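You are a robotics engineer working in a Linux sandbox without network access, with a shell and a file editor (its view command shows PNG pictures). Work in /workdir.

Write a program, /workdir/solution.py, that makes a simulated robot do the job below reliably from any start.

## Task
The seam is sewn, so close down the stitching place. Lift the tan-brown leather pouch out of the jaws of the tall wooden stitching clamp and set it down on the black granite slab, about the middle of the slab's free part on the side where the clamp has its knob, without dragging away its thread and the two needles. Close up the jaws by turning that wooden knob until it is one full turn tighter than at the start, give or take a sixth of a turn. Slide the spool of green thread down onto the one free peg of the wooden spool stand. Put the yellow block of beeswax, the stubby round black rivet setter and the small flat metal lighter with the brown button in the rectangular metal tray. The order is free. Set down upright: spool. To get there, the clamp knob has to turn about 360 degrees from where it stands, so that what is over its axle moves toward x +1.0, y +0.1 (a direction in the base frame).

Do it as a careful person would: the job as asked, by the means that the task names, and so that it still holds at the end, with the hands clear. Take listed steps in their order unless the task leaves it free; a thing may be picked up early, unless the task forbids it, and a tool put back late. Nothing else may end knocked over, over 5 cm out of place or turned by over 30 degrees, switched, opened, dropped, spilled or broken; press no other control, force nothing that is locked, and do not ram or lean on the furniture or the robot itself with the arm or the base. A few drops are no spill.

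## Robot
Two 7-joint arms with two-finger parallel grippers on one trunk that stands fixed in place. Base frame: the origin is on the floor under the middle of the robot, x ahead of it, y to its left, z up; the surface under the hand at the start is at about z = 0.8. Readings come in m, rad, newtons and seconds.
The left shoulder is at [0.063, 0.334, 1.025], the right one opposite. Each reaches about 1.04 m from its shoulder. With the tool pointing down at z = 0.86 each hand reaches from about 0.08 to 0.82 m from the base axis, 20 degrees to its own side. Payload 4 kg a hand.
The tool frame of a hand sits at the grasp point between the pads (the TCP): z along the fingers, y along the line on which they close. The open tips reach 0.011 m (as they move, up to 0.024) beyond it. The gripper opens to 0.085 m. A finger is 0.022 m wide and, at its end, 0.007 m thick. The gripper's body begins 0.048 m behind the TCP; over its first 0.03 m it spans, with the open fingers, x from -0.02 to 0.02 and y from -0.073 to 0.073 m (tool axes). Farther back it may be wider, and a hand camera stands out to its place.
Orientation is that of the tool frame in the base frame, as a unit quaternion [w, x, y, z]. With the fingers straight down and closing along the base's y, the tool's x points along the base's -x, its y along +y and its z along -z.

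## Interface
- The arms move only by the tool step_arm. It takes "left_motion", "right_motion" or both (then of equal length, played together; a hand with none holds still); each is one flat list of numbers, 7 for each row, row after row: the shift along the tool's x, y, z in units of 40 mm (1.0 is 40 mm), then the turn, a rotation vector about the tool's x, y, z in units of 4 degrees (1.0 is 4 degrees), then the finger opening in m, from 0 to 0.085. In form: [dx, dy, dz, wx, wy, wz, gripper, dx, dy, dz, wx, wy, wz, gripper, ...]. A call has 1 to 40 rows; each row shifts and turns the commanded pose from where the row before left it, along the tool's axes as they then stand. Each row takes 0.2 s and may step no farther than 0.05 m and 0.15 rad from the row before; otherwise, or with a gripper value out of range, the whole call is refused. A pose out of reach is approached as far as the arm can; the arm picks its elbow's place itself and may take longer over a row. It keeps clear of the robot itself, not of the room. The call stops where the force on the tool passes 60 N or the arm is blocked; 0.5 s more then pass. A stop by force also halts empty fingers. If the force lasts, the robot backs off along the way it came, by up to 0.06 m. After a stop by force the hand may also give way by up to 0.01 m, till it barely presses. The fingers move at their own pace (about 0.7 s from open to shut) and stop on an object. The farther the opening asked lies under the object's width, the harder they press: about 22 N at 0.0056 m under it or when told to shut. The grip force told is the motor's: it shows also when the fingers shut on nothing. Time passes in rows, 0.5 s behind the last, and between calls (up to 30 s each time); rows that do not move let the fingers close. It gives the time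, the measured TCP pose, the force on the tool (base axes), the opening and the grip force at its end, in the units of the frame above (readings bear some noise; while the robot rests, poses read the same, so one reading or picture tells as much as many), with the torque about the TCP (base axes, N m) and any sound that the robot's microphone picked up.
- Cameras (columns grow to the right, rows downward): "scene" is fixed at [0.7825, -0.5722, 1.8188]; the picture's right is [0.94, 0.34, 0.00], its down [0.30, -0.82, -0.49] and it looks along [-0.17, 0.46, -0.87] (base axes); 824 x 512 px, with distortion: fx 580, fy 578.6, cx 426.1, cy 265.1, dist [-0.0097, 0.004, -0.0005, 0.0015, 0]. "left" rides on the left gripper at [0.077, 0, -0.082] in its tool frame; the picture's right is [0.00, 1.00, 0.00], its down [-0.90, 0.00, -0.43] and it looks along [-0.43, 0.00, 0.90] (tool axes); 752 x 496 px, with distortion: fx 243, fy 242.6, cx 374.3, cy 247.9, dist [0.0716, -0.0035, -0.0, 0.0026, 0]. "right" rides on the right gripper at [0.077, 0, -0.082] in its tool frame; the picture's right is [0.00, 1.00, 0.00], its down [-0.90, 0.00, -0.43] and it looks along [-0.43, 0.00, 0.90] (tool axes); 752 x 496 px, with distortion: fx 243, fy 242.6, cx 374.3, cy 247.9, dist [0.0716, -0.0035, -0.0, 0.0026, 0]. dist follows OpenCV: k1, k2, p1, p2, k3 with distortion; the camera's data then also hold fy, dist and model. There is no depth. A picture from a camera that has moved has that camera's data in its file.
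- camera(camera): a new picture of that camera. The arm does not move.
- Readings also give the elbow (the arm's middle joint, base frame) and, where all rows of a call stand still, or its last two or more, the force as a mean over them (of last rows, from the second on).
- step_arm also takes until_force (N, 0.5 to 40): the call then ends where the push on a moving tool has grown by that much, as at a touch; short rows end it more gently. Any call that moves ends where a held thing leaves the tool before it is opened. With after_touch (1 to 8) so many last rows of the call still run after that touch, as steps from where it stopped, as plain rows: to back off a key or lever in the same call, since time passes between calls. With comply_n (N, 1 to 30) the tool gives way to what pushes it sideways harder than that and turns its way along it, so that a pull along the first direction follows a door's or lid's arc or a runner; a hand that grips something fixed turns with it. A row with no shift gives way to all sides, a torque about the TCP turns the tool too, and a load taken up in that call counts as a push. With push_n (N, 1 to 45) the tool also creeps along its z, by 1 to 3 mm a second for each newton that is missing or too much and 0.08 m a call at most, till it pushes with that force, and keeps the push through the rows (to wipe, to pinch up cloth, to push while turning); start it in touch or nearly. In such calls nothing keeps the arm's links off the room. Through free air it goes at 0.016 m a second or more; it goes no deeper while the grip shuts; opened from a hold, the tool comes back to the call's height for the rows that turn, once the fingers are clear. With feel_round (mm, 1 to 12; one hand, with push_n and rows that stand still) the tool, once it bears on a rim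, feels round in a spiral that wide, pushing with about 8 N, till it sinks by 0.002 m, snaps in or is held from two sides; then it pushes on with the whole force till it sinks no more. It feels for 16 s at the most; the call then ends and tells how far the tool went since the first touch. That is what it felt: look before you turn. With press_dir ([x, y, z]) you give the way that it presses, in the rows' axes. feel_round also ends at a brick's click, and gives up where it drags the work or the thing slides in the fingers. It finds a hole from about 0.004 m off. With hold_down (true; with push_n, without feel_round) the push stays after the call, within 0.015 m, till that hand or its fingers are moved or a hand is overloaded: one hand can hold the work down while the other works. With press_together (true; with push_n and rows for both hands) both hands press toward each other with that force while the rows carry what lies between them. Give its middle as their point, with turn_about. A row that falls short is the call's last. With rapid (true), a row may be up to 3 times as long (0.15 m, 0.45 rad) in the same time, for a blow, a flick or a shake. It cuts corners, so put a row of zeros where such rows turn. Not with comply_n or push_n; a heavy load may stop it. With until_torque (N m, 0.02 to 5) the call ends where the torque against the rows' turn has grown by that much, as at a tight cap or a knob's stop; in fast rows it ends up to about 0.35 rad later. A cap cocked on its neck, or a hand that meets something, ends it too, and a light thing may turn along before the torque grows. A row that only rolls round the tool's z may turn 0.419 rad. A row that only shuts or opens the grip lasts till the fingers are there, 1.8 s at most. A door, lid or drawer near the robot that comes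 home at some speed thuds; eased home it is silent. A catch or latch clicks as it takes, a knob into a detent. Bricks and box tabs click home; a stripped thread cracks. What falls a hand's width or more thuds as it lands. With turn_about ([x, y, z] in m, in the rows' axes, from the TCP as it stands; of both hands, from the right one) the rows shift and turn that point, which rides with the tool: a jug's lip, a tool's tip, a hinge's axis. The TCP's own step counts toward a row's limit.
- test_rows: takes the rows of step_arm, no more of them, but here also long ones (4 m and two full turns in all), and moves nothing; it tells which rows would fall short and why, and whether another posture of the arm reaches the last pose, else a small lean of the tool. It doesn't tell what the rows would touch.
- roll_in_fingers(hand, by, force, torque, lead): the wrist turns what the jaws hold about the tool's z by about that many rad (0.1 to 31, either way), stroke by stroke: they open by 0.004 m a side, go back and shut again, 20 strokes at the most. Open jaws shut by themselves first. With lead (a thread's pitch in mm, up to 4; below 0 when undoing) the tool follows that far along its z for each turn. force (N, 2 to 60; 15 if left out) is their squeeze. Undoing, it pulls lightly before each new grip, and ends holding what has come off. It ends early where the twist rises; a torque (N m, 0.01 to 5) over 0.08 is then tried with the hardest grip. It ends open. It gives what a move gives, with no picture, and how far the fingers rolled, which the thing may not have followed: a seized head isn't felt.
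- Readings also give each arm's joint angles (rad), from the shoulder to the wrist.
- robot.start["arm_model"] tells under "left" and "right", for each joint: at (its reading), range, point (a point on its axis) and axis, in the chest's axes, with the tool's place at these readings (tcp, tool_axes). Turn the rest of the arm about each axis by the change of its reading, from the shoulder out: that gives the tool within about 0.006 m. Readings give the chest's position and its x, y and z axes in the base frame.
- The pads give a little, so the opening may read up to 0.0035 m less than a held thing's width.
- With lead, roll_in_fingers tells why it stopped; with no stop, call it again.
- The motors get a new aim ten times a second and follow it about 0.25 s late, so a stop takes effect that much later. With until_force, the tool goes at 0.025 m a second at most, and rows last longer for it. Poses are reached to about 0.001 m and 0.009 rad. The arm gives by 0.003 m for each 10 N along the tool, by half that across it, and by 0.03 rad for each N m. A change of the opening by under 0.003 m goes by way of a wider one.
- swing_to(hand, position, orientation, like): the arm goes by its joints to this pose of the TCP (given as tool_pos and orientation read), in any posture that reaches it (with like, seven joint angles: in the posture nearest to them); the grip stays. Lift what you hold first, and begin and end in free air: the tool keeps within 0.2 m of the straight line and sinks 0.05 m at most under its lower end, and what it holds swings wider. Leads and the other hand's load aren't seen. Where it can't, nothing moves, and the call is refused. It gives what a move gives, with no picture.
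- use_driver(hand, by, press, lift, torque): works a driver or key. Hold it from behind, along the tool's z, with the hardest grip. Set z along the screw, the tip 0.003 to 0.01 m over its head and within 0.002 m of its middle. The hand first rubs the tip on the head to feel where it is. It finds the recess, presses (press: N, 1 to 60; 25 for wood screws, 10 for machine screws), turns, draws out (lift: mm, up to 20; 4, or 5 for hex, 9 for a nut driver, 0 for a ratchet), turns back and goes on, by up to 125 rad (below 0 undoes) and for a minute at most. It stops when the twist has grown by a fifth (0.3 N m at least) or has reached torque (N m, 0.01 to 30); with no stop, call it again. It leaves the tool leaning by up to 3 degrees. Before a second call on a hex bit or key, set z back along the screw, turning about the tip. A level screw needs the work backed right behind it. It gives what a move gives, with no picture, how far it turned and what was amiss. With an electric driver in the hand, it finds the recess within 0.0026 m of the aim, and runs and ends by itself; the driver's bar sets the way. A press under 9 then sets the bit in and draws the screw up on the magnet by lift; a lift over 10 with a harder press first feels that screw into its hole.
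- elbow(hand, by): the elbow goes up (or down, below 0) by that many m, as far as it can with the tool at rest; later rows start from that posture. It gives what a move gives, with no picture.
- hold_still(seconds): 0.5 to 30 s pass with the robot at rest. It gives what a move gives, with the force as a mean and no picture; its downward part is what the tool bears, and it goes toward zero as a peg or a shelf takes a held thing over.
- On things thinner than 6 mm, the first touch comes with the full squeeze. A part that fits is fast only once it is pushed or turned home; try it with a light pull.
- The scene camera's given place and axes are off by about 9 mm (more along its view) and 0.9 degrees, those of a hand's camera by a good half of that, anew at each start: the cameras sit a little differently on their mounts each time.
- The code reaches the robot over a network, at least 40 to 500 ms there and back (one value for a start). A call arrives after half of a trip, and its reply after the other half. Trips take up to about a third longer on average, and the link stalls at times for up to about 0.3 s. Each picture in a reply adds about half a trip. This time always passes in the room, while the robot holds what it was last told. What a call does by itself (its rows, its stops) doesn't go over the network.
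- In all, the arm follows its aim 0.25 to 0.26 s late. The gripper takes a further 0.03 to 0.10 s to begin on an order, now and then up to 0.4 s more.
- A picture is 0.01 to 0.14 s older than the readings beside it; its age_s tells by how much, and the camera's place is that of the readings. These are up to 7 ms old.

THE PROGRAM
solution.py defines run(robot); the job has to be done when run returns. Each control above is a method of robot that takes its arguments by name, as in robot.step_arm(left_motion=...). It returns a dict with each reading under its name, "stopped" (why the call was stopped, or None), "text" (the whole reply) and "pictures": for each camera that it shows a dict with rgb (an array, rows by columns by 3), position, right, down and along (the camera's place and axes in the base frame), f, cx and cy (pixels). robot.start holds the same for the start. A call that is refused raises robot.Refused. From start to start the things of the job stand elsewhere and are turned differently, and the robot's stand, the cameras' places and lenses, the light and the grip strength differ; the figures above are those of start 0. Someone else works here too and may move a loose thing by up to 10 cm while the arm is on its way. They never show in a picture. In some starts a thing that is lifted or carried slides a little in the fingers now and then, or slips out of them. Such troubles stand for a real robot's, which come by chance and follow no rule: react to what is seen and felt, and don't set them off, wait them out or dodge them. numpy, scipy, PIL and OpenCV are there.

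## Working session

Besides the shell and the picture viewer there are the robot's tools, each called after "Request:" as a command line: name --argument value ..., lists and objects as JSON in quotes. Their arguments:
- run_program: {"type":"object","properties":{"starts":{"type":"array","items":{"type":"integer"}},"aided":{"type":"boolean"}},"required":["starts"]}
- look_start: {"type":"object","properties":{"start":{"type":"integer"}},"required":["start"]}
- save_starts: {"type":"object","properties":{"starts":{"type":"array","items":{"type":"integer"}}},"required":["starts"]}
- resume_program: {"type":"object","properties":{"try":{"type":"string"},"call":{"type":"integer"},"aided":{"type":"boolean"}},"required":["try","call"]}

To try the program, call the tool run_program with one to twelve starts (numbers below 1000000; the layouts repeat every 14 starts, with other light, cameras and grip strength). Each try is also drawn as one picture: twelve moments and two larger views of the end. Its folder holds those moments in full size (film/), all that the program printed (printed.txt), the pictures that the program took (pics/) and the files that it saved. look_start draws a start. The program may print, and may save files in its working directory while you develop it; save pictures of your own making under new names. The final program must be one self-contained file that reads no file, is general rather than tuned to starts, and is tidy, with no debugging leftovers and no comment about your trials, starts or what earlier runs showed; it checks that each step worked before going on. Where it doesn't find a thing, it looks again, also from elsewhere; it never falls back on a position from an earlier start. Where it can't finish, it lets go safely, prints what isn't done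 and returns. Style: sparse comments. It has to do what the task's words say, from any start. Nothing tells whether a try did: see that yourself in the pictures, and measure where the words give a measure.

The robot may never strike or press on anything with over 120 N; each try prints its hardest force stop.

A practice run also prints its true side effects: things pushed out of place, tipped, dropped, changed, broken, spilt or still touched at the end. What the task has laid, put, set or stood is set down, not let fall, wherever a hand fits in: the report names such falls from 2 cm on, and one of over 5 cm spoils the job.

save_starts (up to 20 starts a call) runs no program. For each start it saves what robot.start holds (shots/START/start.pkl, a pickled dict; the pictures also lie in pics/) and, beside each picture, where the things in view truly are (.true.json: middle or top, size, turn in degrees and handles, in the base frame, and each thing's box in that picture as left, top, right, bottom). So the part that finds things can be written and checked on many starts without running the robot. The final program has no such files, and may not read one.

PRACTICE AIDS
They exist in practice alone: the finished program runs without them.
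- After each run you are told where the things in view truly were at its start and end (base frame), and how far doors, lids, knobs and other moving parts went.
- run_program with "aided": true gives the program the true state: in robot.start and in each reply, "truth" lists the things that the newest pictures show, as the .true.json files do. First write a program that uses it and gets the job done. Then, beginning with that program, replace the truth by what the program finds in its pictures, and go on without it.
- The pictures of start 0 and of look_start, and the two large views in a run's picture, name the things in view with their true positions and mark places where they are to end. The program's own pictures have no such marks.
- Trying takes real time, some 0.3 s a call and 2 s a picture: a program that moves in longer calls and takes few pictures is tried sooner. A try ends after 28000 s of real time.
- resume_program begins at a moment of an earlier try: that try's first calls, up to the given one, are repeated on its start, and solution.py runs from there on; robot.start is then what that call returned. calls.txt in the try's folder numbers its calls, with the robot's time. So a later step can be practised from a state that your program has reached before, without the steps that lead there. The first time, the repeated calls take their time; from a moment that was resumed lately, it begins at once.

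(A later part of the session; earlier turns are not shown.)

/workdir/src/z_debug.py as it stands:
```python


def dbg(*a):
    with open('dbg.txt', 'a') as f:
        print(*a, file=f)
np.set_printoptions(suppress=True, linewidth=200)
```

```bash
cd /workdir; cat runs/008_start3/dbg.txt | cut -c1-200; ls runs/008_start3/pics | grep png | tr '\n' ' '; sed -n '60,154p' runs/008_start3/calls.txt | cut -c1-70 | tr '\n' ';' | cut -c1-3500
```

```text
  find setter [(0.73, [0.7552, -0.2129], 3), (0.52, [0.4781, -0.0265], 83)]
  find lighter [(0.7, [0.4774, -0.0273], -101), (0.46, [0.6599, 0.6854], 183)]
  find wax [(0.85, [0.4195, 0.2196], 87), (0.33, [0.4191, 0.1975], 89)]
  find spool [(0.75, [0.4369, 0.1132], 0), (0.21, [1.1253, 0.6088], 0)]
level 0.8004484180002326 knob [ 0.6594 -0.0469  0.8804] 3.3 peg [ 0.3508 -0.0492  0.8144] tray [ 0.2914 -0.2007  0.8154]
## lay the pouch on the slab
  pouch plan right 45 42 0
  seam [-1.39  0.19  0.03] 0.91 [ 0.0018 -0.0087  0.    ]
## lay the pouch on the slab
  pouch plan right 45 42 0
  seam [-1.25  0.23  0.08] 0.91 [ 0.0017 -0.0089  0.    ]
## turn the knob
## turn the knob
## put the spool on its peg
  find spool [(0.89, [0.4365, 0.1132], 0), (0.07, [0.425, 0.1365], 0)]
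  take spool left [0.4365 0.1132 0.8358] [ 0. -0.  0.] 1 0.057
  again 0.81 [ 0.0005 -0.0002  0.    ] 0
  grip False [ 0.0008  0.0005 -0.0022] 0.0406 [ 0.2 -0.3 -0.3]
## put the spool on its peg
  find spool [(0.1, [0.2731, -0.0448], 0), (0.1, [0.2731, -0.1163], 0)]
  find spool [(0.2, [0.4593, -0.0068], 0), (0.14, [0.4004, -0.0752], 0)]
  find spool [(0.22, [1.124, 0.608], 0), (0.2, [1.0517, -0.4701], 0)]
  find spool [(0.24, [1.0502, -0.4708], 0), (0.18, [1.0977, -0.4786], 0)]
## put the wax in the tray
  find wax [(0.92, [0.419, 0.2194], 87), (0.37, [0.4192, 0.2421], 93)]
  take wax left [0.419  0.2194 0.8239] [ 0. -0.  0.] 15 0.066
  again 0.7 [ 0.003  -0.0002  0.    ] 1
  grip False [ 0.     -0.0009  0.0005] 0.0499 [ 0.3 -0.4  0.1]
  spot [ 0.04   0.    -0.002] 0.084 tray [ 0.2901 -0.201   0.8154]
  down True [ 0.0016 -0.0013  0.0005] 0.0499
## put the setter in the tray
  find setter [(0.77, [0.7552, -0.2137], 5), (0.36, [0.734, -0.2155], 185)]
  roll True right 8 [ 0.0003  0.0006 -0.0009] [0.4 0.3 0.3]
  rolled [ 0.0016 -0.0171 -0.0011] [-0.8 -0.2  2.7]
  find setter [(0.72, [0.7559, -0.2213], 5), (0.35, [0.7348, -0.2236], 187)]
  roll True right 8 [-0.0012 -0.0016 -0.001 ] [-0.3 -0.2  0.5]
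  rolled [-0.0003 -0.0179 -0.0017] [-0.8  0.7  1.4]
  find setter [(0.74, [0.7564, -0.2285], 5), (0.38, [0.7353, -0.2303], -176)]
  take setter right [ 0.7494 -0.229   0.8268] [ 0. -0.  0.] -4 0.0305
  again 0.64 [-0.0018 -0.0002  0.    ] 1
  grip False [ 0.0007  0.0003 -0.0008] 0.0191 [ 0.3 -0.1 -0.4]
000_left.png 000_right.png 000_scene.png 006_left.png 009_left.png 011_left.png 014_left.png 017_left.png 021_right.png 023_right.png 026_right.png 028_right.png 031_right.png 037_right.png 040_right.png 043_right.png 046_right.png 050_left.png 057_left.png 064_left.png 069_left.png 073_right.png 075_right.png 079_left.png 081_left.png 084_left.png 086_left.png 088_left.png 092_right.png 094_right.png 097_right.png 099_right.png 101_right.png 105_left.png 107_left.png 110_left.png 112_left.png 115_right.png 118_right.png 120_right.png 122_right.png 126_left.png 132_left.png 138_left.png 146_left.png 151_right.png 164_right.png 175_right.png 178_right.png 184_right.png 60 181.8 s camera;61 185.3 s step_arm;62 185.7 s camera;63 190.1 s step_arm;64 190.6 s camera;65 194.9 s step_arm;66 195.3 s camera;67 199.6 s step_arm;68 200.2 s camera;69 204.0 s step_arm;70 206.7 s step_arm;71 207.1 s camera;72 210.7 s step_arm;73 211.2 s camera;74 215.6 s step_arm;75 216.1 s camera;76 220.5 s step_arm;77 220.8 s camera;78 225.1 s step_arm;79 225.6 s camera;80 229.2 s step_arm;81 234.8 s step_arm;82 235.2 s camera;83 238.6 s step_arm;84 239.1 s camera;85 243.1 s step_arm;86 243.6 s camera;87 248.1 s step_arm;88 248.5 s camera;89 252.2 s step_arm;90 254.9 s step_arm;91 255.3 s camera;92 258.7 s step_arm;93 259.2 s camera;94 263.1 s step_arm;95 263.5 s camera;96 268.1 s step_arm;97 268.5 s camera;98 272.1 s step_arm;99 278.3 s step_arm;100 278.7 s camera;101 280.7 s step_arm;102 283.4 s step_arm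;103 285.0 s step_arm;104 286.5 s step_arm;105 288.0 s step_arm;106 288.4 s camera;107 291.8 s step_arm;108 293.8 s step_arm;109 295.6 s step_arm;110 300.7 s step_arm;111 301.2 s camera;112 305.4 s step_arm;113 307.0 s step_arm;114 311.4 s step_arm;115 313.1 s step_arm;116 315.4 s step_arm;117 318.0 s step_arm;118 318.5 s camera;119 324.3 s step_arm;120 327.2 s swing_to;121 331.8 s step_arm;122 332.3 s camera;123 335.9 s step_arm;124 337.8 s step_arm;125 339.5 s step_arm;126 341.1 s step_arm;127 342.6 s step_arm;128 345.9 s step_arm;129 348.9 s step_arm;130 350.9 s step_arm;131 352.0 s step_arm;132 353.6 s step_arm;133 355.7 s step_arm;134 356.1 s camera;135 359.3 s step_arm;136 361.2 s step_arm;137 362.8 s step_arm;138 365.9 s step_arm;139 369.2 s step_arm;140 371.3 s step_arm;141 372.4 s step_arm;142 373.9 s step_arm;143 375.9 s step_arm;144 376.3 s camera;145 379.6 s step_arm;146 381.8 s step_arm;147 382.4 s camera;148 385.9 s step_arm;149 387.3 s step_arm;150 389.0 s step_arm;151 393.9 s step_arm;152 394.4 s camera;153 400.8 s step_arm;154 402.3 s step_arm;
```

View /workdir/runs/008_start3/film.png

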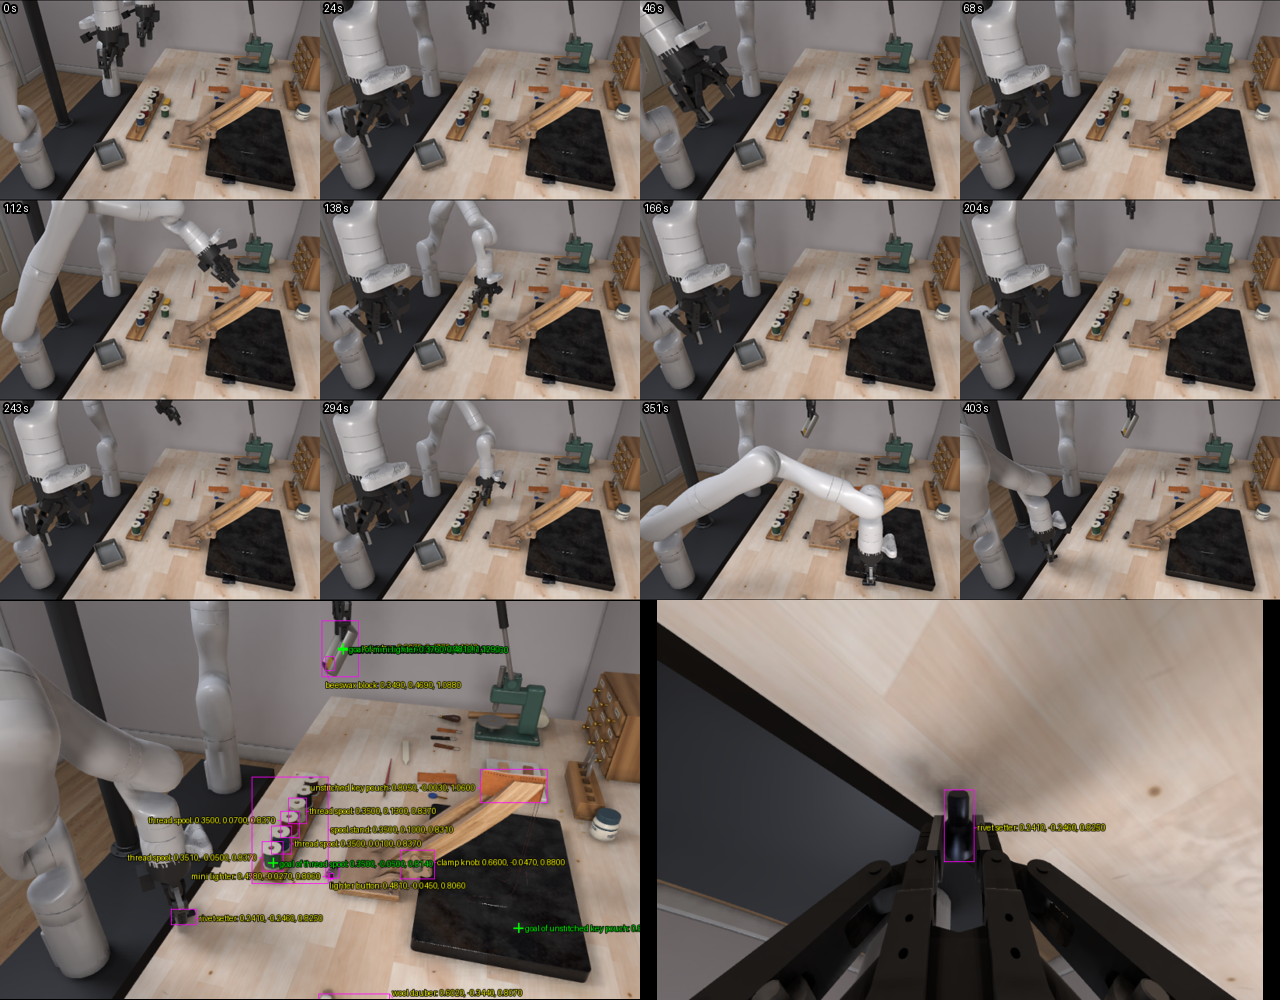

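```bash
cd /workdir && ls && cat build.sh && wc -l src/*.py && cat src/10_geom.py src/20_arm.py
```

```text
__pycache__
build.sh
pics
runs
shots
solution.py
src
start0
tmp
#!/bin/bash
# build.sh [final]
cd /workdir
if [ "$1" = final ]; then cat src/[1-9]*.py | grep -v '# DEBUG' > solution.py; else cat src/[1-9]*.py | sed 's/print(\(.*\)  # DEBUG$/dbg(\1  # DEBUG/' > solution.py; cat src/z_debug.py >> solution.py; fi
python -m py_compile solution.py && wc -l solution.py
   92 src/10_geom.py
  151 src/20_arm.py
   82 src/30_view.py
   39 src/35_calib.py
  117 src/40_match.py
   58 src/45_looks.py
  109 src/50_bench.py
  222 src/60_hands.py
  259 src/70_job.py
   23 src/e1.py
   41 src/e2.py
   40 src/e3.py
   38 src/e4.py
   94 src/x_base.py
   55 src/x_vis.py
    6 src/z_debug.py
 1426 total
"""Close down a leather stitching place with a two-armed robot."""
import copy
import functools
import itertools
from collections import namedtuple

import cv2
import numpy as np
from scipy.optimize import least_squares, minimize
from scipy.spatial.transform import Rotation

UP = np.array([0.0, 0.0, 1.0])
DEG = np.pi / 180
OPEN = 0.085
BEND = 10 * DEG
CAMERA = np.array([0.077, 0.0, -0.082])


class Trouble(Exception):
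    """A step did not work out; it may be tried again."""


def unit(v):
    v = np.asarray(v, float)
    return v / np.linalg.norm(v)


def rot(v):
    return cv2.Rodrigues(np.asarray(v, float))[0]


def rotvec(R):
    return Rotation.from_matrix(R).as_rotvec()


def heading(angle):
    return np.array([np.cos(angle), np.sin(angle), 0.0])


def bearing(v):
    return np.arctan2(v[1], v[0])


def wrap(angle, period=2 * np.pi):
    return (angle + period / 2) % period - period / 2


def at_height(p, z):
    return np.array([p[0], p[1], z], float)


def apart(p, q):
    return np.hypot(p[0] - q[0], p[1] - q[1])


def frame(z, x):
    z = unit(z)
    x = unit(np.asarray(x, float) - np.dot(x, z) * z)
    return np.column_stack([x, np.cross(z, x), z])


def downward(yaw, tilt=0.0):
    """Tool pointing down, its camera on the side of yaw and its tips tilted that way."""
    return frame(heading(yaw) * np.sin(tilt) - UP * np.cos(tilt), heading(yaw))


class Solid:
    """A box in the room."""

    def __init__(self, centre, size, axes):
        self.centre, self.half, self.axes = np.array(centre, float), np.array(size) / 2, axes

    @property
    def yaw(self):
        return bearing(self.axes[:, 0])

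    def distance(self, points):
        d = abs((points - self.centre) @ self.axes) - self.half
        return np.linalg.norm(np.maximum(d, 0), axis=-1) + np.minimum(d.max(-1), 0)

    def hit(self, origin, rays):
        enter, leave = 0, np.inf
        for axis, half in zip(self.axes.T, self.half):
            slope = rays @ axis + 1e-9
            middle, span = (self.centre - origin) @ axis / slope, half / abs(slope)
            enter, leave = np.maximum(enter, middle - span), np.minimum(leave, middle + span)
        return enter < leave

    def part(self, offset, size):
        return Solid(self.centre + self.axes @ offset, size, self.axes)


def tip_reach(opening):
    """How far the finger tips stand beyond the TCP."""
    return np.interp(opening, [0, 0.025, 0.045, 0.065, OPEN], [0.024, 0.0238, 0.022, 0.018, 0.011])


@functools.lru_cache(None)
def hand_spheres(opening):
    """Points of the pads and spheres round the rest of the hand: x, y, z in the tool frame and a radius."""
    y, tip = opening / 2, tip_reach(opening)
    half = [(x, y + t, tip - d, 0) for x in (-0.011, 0, 0.011) for t in (0, 0.0075) for d in (0, 0.012, 0.024, 0.036)]
    half += [(0, y + 0.014, tip - 0.05, 0.014), (0, 0.048 + 0.12 * opening, -0.068, 0.016), (0.077, 0.015, -0.1, 0.03)]
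    middle = [(0, 0, -z, r) for z, r in ((0.085, 0.04), (0.14, 0.045), (0.2, 0.05), (0.26, 0.055), (0.31, 0.065))]
    return np.array(half + [(x, -y, z, r) for x, y, z, r in half] + middle)


class Arm:
    def __init__(self, robot, side):
        self.robot, self.side = robot, side
        self.sign = 1 if side == "left" else -1
        model = robot.start["arm_model"][side]
        points = np.array(model["point"])
        self.shoulder = points[1] + robot.start["chest position"]
        self.upper, self.fore, self.hand = (
            np.linalg.norm(a - b) for a, b in ((points[1], points[3]), (points[3], points[5]), (points[5], model["tcp"])))
        yaw = self.sign * 25 * DEG
        self.home = at_height(self.shoulder + heading(yaw) * 0.34, 1.18), downward(yaw)
        self.easy_joints = [float(yaw * np.sign(model["axis"][0][2])), 0.1, 0, 1.4, 0, 1.65, 0]
        self.mount = np.zeros(6)
        self.read(robot.start)
        self.aim = self.p, self.R
        self.grip = OPEN
        self.load = None

    def read(self, reply):
        key = self.side + "_"
        w, x, y, z = reply[key + "orientation"]
        self.p, self.R = np.array(reply[key + "tool_pos"]), Rotation.from_quat([x, y, z, w]).as_matrix()
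        self.force, self.width = np.array(reply[key + "force"]), reply[key + "width"]
        self.elbow, self.joints = np.array(reply[key + "elbow"]), np.array(reply[key + "joint angles"])
        return reply["stopped"]

    def twist(self, p, R):
        """The tool's lean from straight down, its roll away from the arm's own bearing, and that bearing."""
        axis = np.cross(R[:, 2], UP)
        lean = axis * np.arctan2(np.linalg.norm(axis), -R[2, 2]) / (np.linalg.norm(axis) + 1e-12)
        out = bearing(p - R[:, 2] * self.hand - self.shoulder)
        return lean, wrap(bearing(rot(-lean) @ R[:, 0]) - out), out

    def posture(self, p, R):
        """Wrist and highest elbow for a tool pose, or None where it is out of reach."""
        wrist = p - R[:, 2] * self.hand
        d = np.linalg.norm(wrist - self.shoulder)
        if not 0.2 < d < self.upper + self.fore - 0.012 or apart(wrist, self.shoulder) < 0.13:
            return None
        line = (wrist - self.shoulder) / d
        along = (d * d + self.upper ** 2 - self.fore ** 2) / (2 * d)
        elbow = self.shoulder + line * along + unit(UP - line * line[2]) * np.sqrt(self.upper ** 2 - along ** 2)
        bent = unit(wrist - elbow) @ R[:, 2] < np.cos(1.98)
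        return None if bent or abs(self.twist(p, R)[1]) > 135 * DEG else (wrist, elbow)

    def room(self, p, R, solids, level, opening=None, load=None):
        """The least distance of the arm and its load from the solids; negative if it does not fit or reach."""
        posture = self.posture(p, R)
        if posture is None:
            return -1.0
        spheres = hand_spheres(round(self.width if opening is None else opening, 3))
        if load is not None:
            spheres = np.r_[spheres, np.c_[load, np.zeros(len(load))]]
        points = np.r_[p + spheres[:, :3] @ R.T, np.linspace(*posture, 4)[1:]]
        radii = np.r_[spheres[:, 3], [0.06] * 3]
        gaps = [(solid.distance(points) - radii).min() for solid in solids]
        return min(gaps + [(points[:, 2] - radii - level)[radii > 0].min()])

    def way(self, poses):
        """Close poses along straight lines from the present aim, with the wrist never rolling round the back."""
        way, (p0, R0) = [], self.aim
        for p, R in poses:
            ends = [np.r_[lean, roll + out] for lean, roll, out in (self.twist(p0, R0), self.twist(p, R))]
            n = int(np.ceil(max(np.linalg.norm(p - p0) / 0.035, np.linalg.norm(ends[1] - ends[0]) / 0.11) - 0.01))
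            for t in np.linspace(0, 1, n + 1)[1:]:
                turn = ends[0] + (ends[1] - ends[0]) * t
                way.append((p0 + (p - p0) * t, rot(turn[:3]) @ downward(turn[3])))
            p0, R0 = p, R
        return way or poses[-1:]

    def path(self, poses, step=0.04, turn=0.12, rest=0, **options):
        """Move through the poses; tells whether a touch that was asked for ended the move."""
        rows = []
        p0, R0 = self.aim
        for p, R in poses:
            w = rotvec(R0.T @ R)
            n = int(np.ceil(max(1, np.linalg.norm(p - p0) / step, np.linalg.norm(w) / turn)))
            for i in range(n):
                shift = (R0 @ rot(w * i / n)).T @ (p - p0) / n
                rows.append(np.r_[shift / 0.04, w / n / (4 * DEG), self.grip])
            p0, R0 = p, R
        rows += [np.r_[np.zeros(6), self.grip]] * rest
        self.aim = p0, R0
        for i in range(0, len(rows), 40):
            motion = {self.side + "_motion": np.ravel(rows[i:i + 40]).tolist()}
            stopped = self.read(self.robot.step_arm(**motion, **options))
            if stopped or np.linalg.norm(self.p - p0) > 0.02 and i + 40 >= len(rows):
                self.aim = self.p, self.R
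                if options and stopped and "left the tool" not in stopped:
                    return True
                raise Trouble(f"the {self.side} arm stopped: {stopped or 'it fell short'}")
        return False

    def move(self, p, R=None, **options):
        return self.path([(np.array(p, float), self.aim[1] if R is None else R)], **options)

    def shift(self, by, **options):
        return self.move(self.aim[0] + by, **options)

    def feel(self, by, force=4):
        """A slow move that ends at a touch."""
        return self.shift(by, step=0.003, until_force=force)

    def trim(self, p, R):
        """Take out what is left between the measured pose and this one."""
        for _ in range(3):
            off, askew = p - self.p, rotvec(R @ self.R.T)
            if np.linalg.norm(off) > 0.025 or np.linalg.norm(askew) > 0.1:
                raise Trouble(f"the {self.side} hand did not get to its place")
            if np.linalg.norm(askew) < 0.012:
                if np.linalg.norm(off) < 0.0008:
                    return
                askew = np.zeros(3)
            self.move(self.aim[0] + off, rot(askew) @ self.aim[1], rest=2)

    def fingers(self, opening):
        self.grip = float(np.clip(opening, 0, OPEN))
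        self.path([self.aim])

    def unwind(self):
        """Swing home, into a posture with the elbow up and the joints far from their ends."""
        p, R = self.home
        if np.linalg.norm(self.p - p) > 0.02 or abs(self.joints - self.easy_joints).max() > 0.5:
            x, y, z, w = Rotation.from_matrix(R).as_quat().tolist()
            self.read(self.robot.swing_to(hand=self.side, position=p.tolist(), orientation=[w, x, y, z], like=self.easy_joints))
            self.aim = self.p, self.R

    def raise_elbow(self):
        posture = self.posture(*self.aim)
        if posture and self.elbow[2] < posture[1][2] - 0.08:
            self.read(self.robot.elbow(hand=self.side, by=0.3))

    def look(self):
        return View(self.robot.camera(camera=self.side)["pictures"][self.side], (self.p, self.R), self.width, self.mount)
```

```bash
cd /workdir && cat src/30_view.py src/35_calib.py src/40_match.py src/45_looks.py
```

```text
TONES = np.array([[1 / 3, 1 / 3, 1 / 3], [2.5, -2.5, 0], [1, 1, -2]])  # lightness, redness, yellowness against the bench


def box(low, high):
    return np.array([[x, y, z] for x in (low[0], high[0]) for y in (low[1], high[1]) for z in (low[2], high[2])])


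def camera_axes(picture):
    u, _, vt = np.linalg.svd(np.column_stack([picture["right"], picture["down"], picture["along"]]))
    return u @ vt


class View:
    """A picture of a hand camera with its geometry."""

    def __init__(self, picture, tool, opening, mount):
        self.rgb = np.ascontiguousarray(picture["rgb"], np.uint8)
        self.given = tool[0] + tool[1] @ CAMERA, camera_axes(picture)
        f = picture["f"]
        self.K = np.array([[f, 0, picture["cx"]], [0, picture.get("fy", f), picture["cy"]], [0, 0, 1]], float)
        self.dist = np.array(picture.get("dist", np.zeros(5)), float)
        self.remount(mount)
        self.clear = np.full(self.rgb.shape[:2], 255, np.uint8)
        tip = tip_reach(opening)
        pad = box((-0.012, opening / 2 - 0.002, tip - 0.04), (0.013, opening / 2 + 0.01, tip + 0.002))
        link = np.r_[box((-0.012, opening / 2 - 0.002, tip - 0.04), (0.016, opening / 2 + 0.016, tip - 0.035)),
                     box((-0.02, 0.015, -0.07), (0.02, 0.075, -0.05))]
        for part in (pad, link, box((-0.03, 0, -0.09), (0.032, 0.04, -0.06))):
            for side in (1, -1):
                corners = self.project(tool[0] + (part * [1, side, 1]) @ tool[1].T)
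                cv2.fillConvexPoly(self.clear, cv2.convexHull(corners.astype(np.int32)), 0)
        log = np.log(cv2.GaussianBlur(self.rgb.astype(np.float32), (0, 0), 0.6) + 10)
        seen = log[self.clear > 0][::7]
        light = seen.sum(1)
        self.tone = cv2.transform(log - np.median(seen[light > np.percentile(light, 70)], axis=0), TONES)

    def remount(self, mount):
        p, R = self.given
        self.p, self.R = p + R @ mount[:3], R @ rot(mount[3:])

    def without(self, solids):
        """The same view, blind where it shows these solids."""
        other, (rows, columns) = copy.copy(self), self.clear.shape
        u, v = np.meshgrid(np.arange(columns // 8 + 2) * 8, np.arange(rows // 8 + 2) * 8)
        sparse = (self.directions(np.dstack([u, v])) @ self.R.T).reshape(u.shape + (3,))
        rays = cv2.warpAffine(sparse, 4 * np.eye(2, 3), (columns // 2 + 1, rows // 2 + 1))
        free = np.ones(rays.shape[:2], np.float32)
        for solid in solids:
            free[solid.hit(self.p, rays)] = 0
        other.clear = self.clear * (cv2.warpAffine(free, 2 * np.eye(2, 3), (columns, rows)) > 0.5)
        return other

    def tone_at(self, points):
        """The median tone at those of the points that are in view."""
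        pixels = self.project(np.reshape(points, (-1, 3)))
        tones = sample(self.tone, pixels)[sample(self.clear, pixels) == 255]
        return np.median(tones, axis=0) if len(tones) else np.full(3, np.nan)

    def project(self, points):
        c = (np.asarray(points, float) - self.p) @ self.R
        z = np.maximum(c[..., 2], 1e-3)
        x, y = np.clip(c[..., 0] / z, -2, 2), np.clip(c[..., 1] / z, -2, 2)
        r = x * x + y * y
        k1, k2, p1, p2, k3 = self.dist
        g = 1 + r * (k1 + r * (k2 + r * k3))
        u = x * g + 2 * p1 * x * y + p2 * (r + 2 * x * x)
        v = y * g + 2 * p2 * x * y + p1 * (r + 2 * y * y)
        return np.stack([self.K[0, 0] * u + self.K[0, 2], self.K[1, 1] * v + self.K[1, 2]], -1)

    def directions(self, pixels):
        pixels = np.asarray(pixels, float).reshape(-1, 1, 2)
        n = cv2.undistortPointsIter(pixels, self.K, self.dist, None, None, (3, 30, 1e-6)).reshape(-1, 2)
        d = np.c_[n, np.ones(len(n))]
        return d / np.linalg.norm(d, axis=1)[:, None]


def sample(image, pixels):
    pixels = np.asarray(pixels, np.float32)
    values = cv2.remap(image, pixels.reshape(-1, pixels.shape[-2], 2), None, cv2.INTER_LINEAR)
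    return values.reshape(pixels.shape[:-1] + image.shape[2:])


def calibrate(views):
    """Find how the camera really sits on its mount, and the bench's height, from points seen in several views."""
    sift = cv2.SIFT_create(2000, contrastThreshold=0.012, enable_precise_upscale=True)
    features = []
    for view in views:
        points, codes = sift.detectAndCompute(cv2.cvtColor(view.rgb, cv2.COLOR_RGB2GRAY), view.clear)
        features.append((view.directions([k.pt for k in points]), codes))
    pairs = [(i, j, features[i][0][m.queryIdx], features[j][0][m.trainIdx])
             for i in range(len(views)) for j in range(i)
             for m, second in cv2.BFMatcher().knnMatch(features[i][1], features[j][1], k=2)
             if m.distance < 0.75 * second.distance]
    first, second, ray1, ray2 = map(np.array, zip(*pairs))

    def meet(mount):
        for view in views:
            view.remount(mount)
        P, R = np.array([v.p for v in views]), np.array([v.R for v in views])
        a, b = np.einsum("nij,nj->ni", R[first], ray1), np.einsum("nij,nj->ni", R[second], ray2)
        base, n = P[second] - P[first], np.cross(a, b)
        nn = (n * n).sum(1) + 1e-9
        s, t = (np.cross(base, b) * n).sum(1) / nn, (np.cross(base, a) * n).sum(1) / nn
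        pixels = (base * n).sum(1) / np.sqrt(nn) / np.hypot(s, t) * views[0].K[0, 0]
        height = P[first, 2] + a[:, 2] * s
        return pixels, height, (np.minimum(s, t) > 0.08) & (nn > 0.01) & (height > 0.7)

    mount = np.zeros(6)
    for gate in (15, 4, 1.5):
        pixels, height, sound = meet(mount)
        good = sound & (abs(pixels) < gate)
        mount = least_squares(lambda m: np.r_[meet(m)[0][good], m / 0.03], mount,
                              loss="cauchy", f_scale=gate / 6, x_scale=0.01).x
    pixels, height, _ = meet(mount)
    counts, edges = np.histogram(height[good], np.arange(0.7, 0.9, 0.004))
    level = edges[counts.argmax()] + 0.002
    for _ in range(3):
        level = np.median(height[good & (abs(height - level) < 0.004)])
    return mount, level


def plate(length, width, corner=0.001, at=(0, 0)):
    """Signed distance to a rounded rectangle."""
    def distance(x, y):
        a, b = abs(x - at[0]) - length / 2 + corner, abs(y - at[1]) - width / 2 + corner
        return np.hypot(np.maximum(a, 0), np.maximum(b, 0)) + np.minimum(np.maximum(a, b), 0) - corner
    return distance


def disc(diameter, at=(0, 0)):
    return plate(diameter, diameter, diameter / 2, at)


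def star(x, y):
    return np.hypot(x, y) - 0.0256 - 0.0046 * np.cos(5 * np.arctan2(y, x))


def bent_strip(x, y):
    """The pouch's upper edge, whose free end bends to the side."""
    return plate(0.086, 0.0045, at=(0.005, 0))(x, y - np.maximum(-x, 0) * np.tan(BEND))


Match = namedtuple("Match", "score p angle")


class Pattern:
    """How a thing looks in one plane: patches of colour, and how much their outlines count against their colours."""

    def __init__(self, radius, grain, period, outline, colour, *patches):
        self.radius, self.grain, self.period = radius, grain, period
        self.outline, self.colour, self.patches = outline, colour, patches

    def features(self, image, seen, pixel):
        """Three channels of local contrast and two of edge direction."""
        known = np.dstack([image * seen[..., None], seen])
        near, wide = (cv2.GaussianBlur(known, (0, 0), k * self.grain / pixel) for k in (0.5, 3.5))
        contrast = (near[..., :3] / (near[..., 3:] + 1e-6) - wide[..., :3] / (wide[..., 3:] + 1e-6)) * seen[..., None]
        image = cv2.GaussianBlur(image, (0, 0), 0.7)
        slope = (cv2.Sobel(image, -1, 1, 0) + 1j * cv2.Sobel(image, -1, 0, 1)) / 8
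        twice = (slope * slope).sum(2)
        twice *= cv2.erode(seen, np.ones((3, 3))) / (abs(twice) + (0.003 if pixel >= self.grain else 0.001))
        return np.dstack([contrast, twice.real, twice.imag])

    def drawn(self, angle, pixel):
        n = int((self.radius + 7 * self.grain) / pixel)
        a, b = np.meshgrid(*[np.arange(-n, n + 1, dtype=np.float32) * pixel] * 2)
        cos, sin = float(np.cos(angle)), float(np.sin(angle))
        image, nearest = np.zeros(a.shape + (3,), np.float32), np.inf
        for shape, tone in self.patches:
            distance = shape(a * cos + b * sin, b * cos - a * sin)
            image += np.clip(0.5 - distance / pixel / 1.5, 0, 1)[..., None] * (np.float32(tone) - image)
            nearest = np.minimum(nearest, distance)
        window, inside = np.float32(nearest < 7 * self.grain), np.float32(nearest < -self.grain)
        return np.float32(self.features(image, np.ones_like(window), pixel) * window[..., None]), window, inside / inside.sum()

    def section(self, views, origin, axes, reach, pixel):
        """The views laid onto a plane and blended, the steep and near ones counting most."""
        size = 2 * (int((self.radius + 7 * self.grain) / pixel) + int(np.ceil(reach / pixel))) + 1
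        n = size // 4 + 2
        a, b = np.meshgrid(*[(np.arange(n) * 4 - size // 2) * pixel] * 2)
        points = origin + a[..., None] * axes[:, 0] + b[..., None] * axes[:, 1]
        total, weights = 0, 1e-6
        for view in views:
            weight = ((view.p - origin) @ axes[:, 2]) ** 4 / ((view.p - points) ** 2).sum(2) ** 3
            sparse = np.dstack([view.project(points), weight]).astype(np.float32)
            dense = cv2.warpAffine(sparse, 4 * np.eye(2, 3), (size, size))
            seen, image = np.float32(sample(view.clear, dense[..., :2]) == 255), sample(view.tone, dense[..., :2])
            fits = self.colour(*image.transpose(2, 0, 1)) if self.colour else seen
            weight = (seen * dense[..., 2])[..., None]
            total, weights = total + np.dstack([self.features(image, seen, pixel), fits]) * weight, weights + weight
        return np.float32(total / weights)

    def scan(self, views, origin, axes, reach, angles, pixel, count=1):
        field, volume = self.section(views, origin, axes, reach, pixel), []
        energy = (field[..., :3] ** 2).sum(2)
        for angle in angles:
            template, window, inside = self.drawn(angle, pixel)
            colours, edges, score = template[..., :3], template[..., 3:], 0
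            if self.outline > 0:
                score += self.outline * correlate(field[..., 3:5], edges) / (edges ** 2).sum()
            if self.outline < 1:
                both = (colours ** 2).sum() + correlate(energy, window)
                score += (1 - self.outline) * 2 * correlate(field[..., :3], colours) / both
            volume.append(score * np.minimum(correlate(field[..., 5], inside) / 0.6, 1) if self.colour else score)
        volume = np.array(volume)
        best, found = volume.max(0), []
        for _ in range(count):
            row, column = np.unravel_index(best.argmax(), best.shape)
            k = volume[:, row, column].argmax()
            place = np.array([peak(volume[k, row], column), peak(volume[k, :, column], row)]) - len(best) // 2
            angle = np.interp(peak(volume.max((1, 2)), k) if count == 1 else k, range(len(angles)), angles)
            found.append(Match(float(best[row, column]), origin + axes[:, :2] @ place * pixel, angle))
            cv2.circle(best, (int(column), int(row)), int(self.radius / pixel), -1, -1)
        return found

    def find(self, views, origin, reach, angle=None, spread=0.0, axes=np.eye(3), count=1):
        """The best matches within reach of the origin, each searched for coarsely and then finely."""
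        step = min(2.5 * self.grain / self.radius, self.period / 6)
        if angle is None:
            angle, spread = 0.0, self.period / 2
        turns = int(np.ceil(spread / step)) if step else 0
        rough = self.scan(views, origin, axes, reach, angle + step * np.arange(-turns, turns + 1), self.grain, count)
        fine = np.linspace(-step, step, 7 if step else 1)
        return sorted((self.scan(views, m.p, axes, 2 * self.grain, m.angle + fine, self.grain / 3)[0] for m in rough),
                      key=lambda m: -m.score)


def correlate(image, template):
    return cv2.matchTemplate(np.ascontiguousarray(image), np.ascontiguousarray(template), cv2.TM_CCORR)


def peak(values, i):
    if not 0 < i < len(values) - 1:
        return i
    before, at, after = values[i - 1:i + 2]
    return i + np.clip((after - before) / (2 * max(2 * at - before - after, 1e-9)), -0.5, 0.5)


BLACK, STEEL, YELLOW = (-1.3, -0.1, -0.15), (-0.6, -0.1, -0.3), (-0.4, 0.42, 1.45)
WHITE, HOLE, GREEN = (-0.05, -0.12, -0.08), (-1.0, -0.05, 0.1), (-1.0, -0.7, -0.1)
WOOD, LEATHER = (-0.55, 0.45, 0.45), (-0.4, 1.15, 1.5)
PEGS = 0.06 * (np.arange(6) - 2.5)


def black(light, red, yellow):
    return (light < -0.55) & (abs(red + 0.08) < 0.28) & (abs(yellow + 0.35) < 0.7)


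def grey(light, red, yellow):
    return (red < 0.03) & (red > -0.45) & (yellow < -0.03) & (yellow > -0.7)


def drab(light, red, yellow):
    return (abs(red) < 0.35) & (abs(yellow + 0.1) < 0.5)


def wooden(light, red, yellow):
    return (light < -0.2) & (light > -1.1) & (red > 0.12) & (red < 0.7) & (yellow > 0.1) & (yellow < 0.9)


def waxen(light, red, yellow):
    return (yellow > 0.9) & (red < 0.45 * yellow)


def white(light, red, yellow):
    return (light > -0.6) & (red < 0.03)


def tanned(light, red, yellow):
    return (red > 0.7) & (yellow > 0.8)


SLAB = Pattern(0.275, 0.005, np.pi, 0, black, (plate(0.304, 0.455, 0.008), BLACK))
FOOT = Pattern(0.107, 0.003, np.pi, 1, wooden, (plate(0.127, 0.169), WOOD))
BOARD = Pattern(0.194, 0.004, np.pi, 1, None, (plate(0.38, 0.07, 0.003), WOOD))
TRAY = Pattern(0.078, 0.003, np.pi, 1, grey, (plate(0.125, 0.085, 0.009), BLACK))
FLANGE = Pattern(0.021, 0.0015, 0, 0.7, white, (disc(0.041), (0.2, -0.12, -0.08)), (disc(0.0125), HOLE))
WAX = Pattern(0.03, 0.003, np.pi, 0, waxen, (plate(0.05, 0.03, 0.003), YELLOW))
LIGHTER = Pattern(0.025, 0.002, 2 * np.pi, 0.4, drab, (plate(0.043, 0.0145), STEEL),
                  (plate(0.014, 0.0145, at=(-0.0145, 0)), BLACK), (plate(0.01, 0.008, at=(0.016, 0.007)), BLACK))
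SETTER = Pattern(0.025, 0.002, 2 * np.pi, 0.4, black, (plate(0.044, 0.012), BLACK), (plate(0.025, 0.0195, at=(-0.0105, 0)), BLACK))
STAR = Pattern(0.031, 0.0012, 72 * DEG, 1, None, (star, WOOD), (disc(0.0205), BLACK))
SEAM = Pattern(0.05, 0.001, 2 * np.pi, 1, None, (bent_strip, WOOD))

# One way for a loose thing to lie: its pattern and that pattern's height, the score that counts as found, its size,
# and its grips as (shift along it, turn of the hand, width).
Rest = namedtuple("Rest", "pattern plane least size grips")
STANDING = Rest(FLANGE, 0.047, 0.58, (0.041, 0.041, 0.047), [(0, turn * DEG, 0.041) for turn in range(0, 180, 15)])
RESTS = {
    "setter": [Rest(SETTER, 0.01, 0.6, (0.044, 0.0195, 0.0195), [(-0.007, 0, 0.0195)])],
    "lighter": [Rest(LIGHTER, 0.009, 0.52, (0.043, 0.02, 0.013), [(-0.004, 0, 0.0145)])],
    "wax": [Rest(WAX, 0.013, 0.55, (0.05, 0.03, 0.018), [(0, 0, 0.03), (0, 90 * DEG, 0.05)])],
    "spool": [STANDING],
}
```

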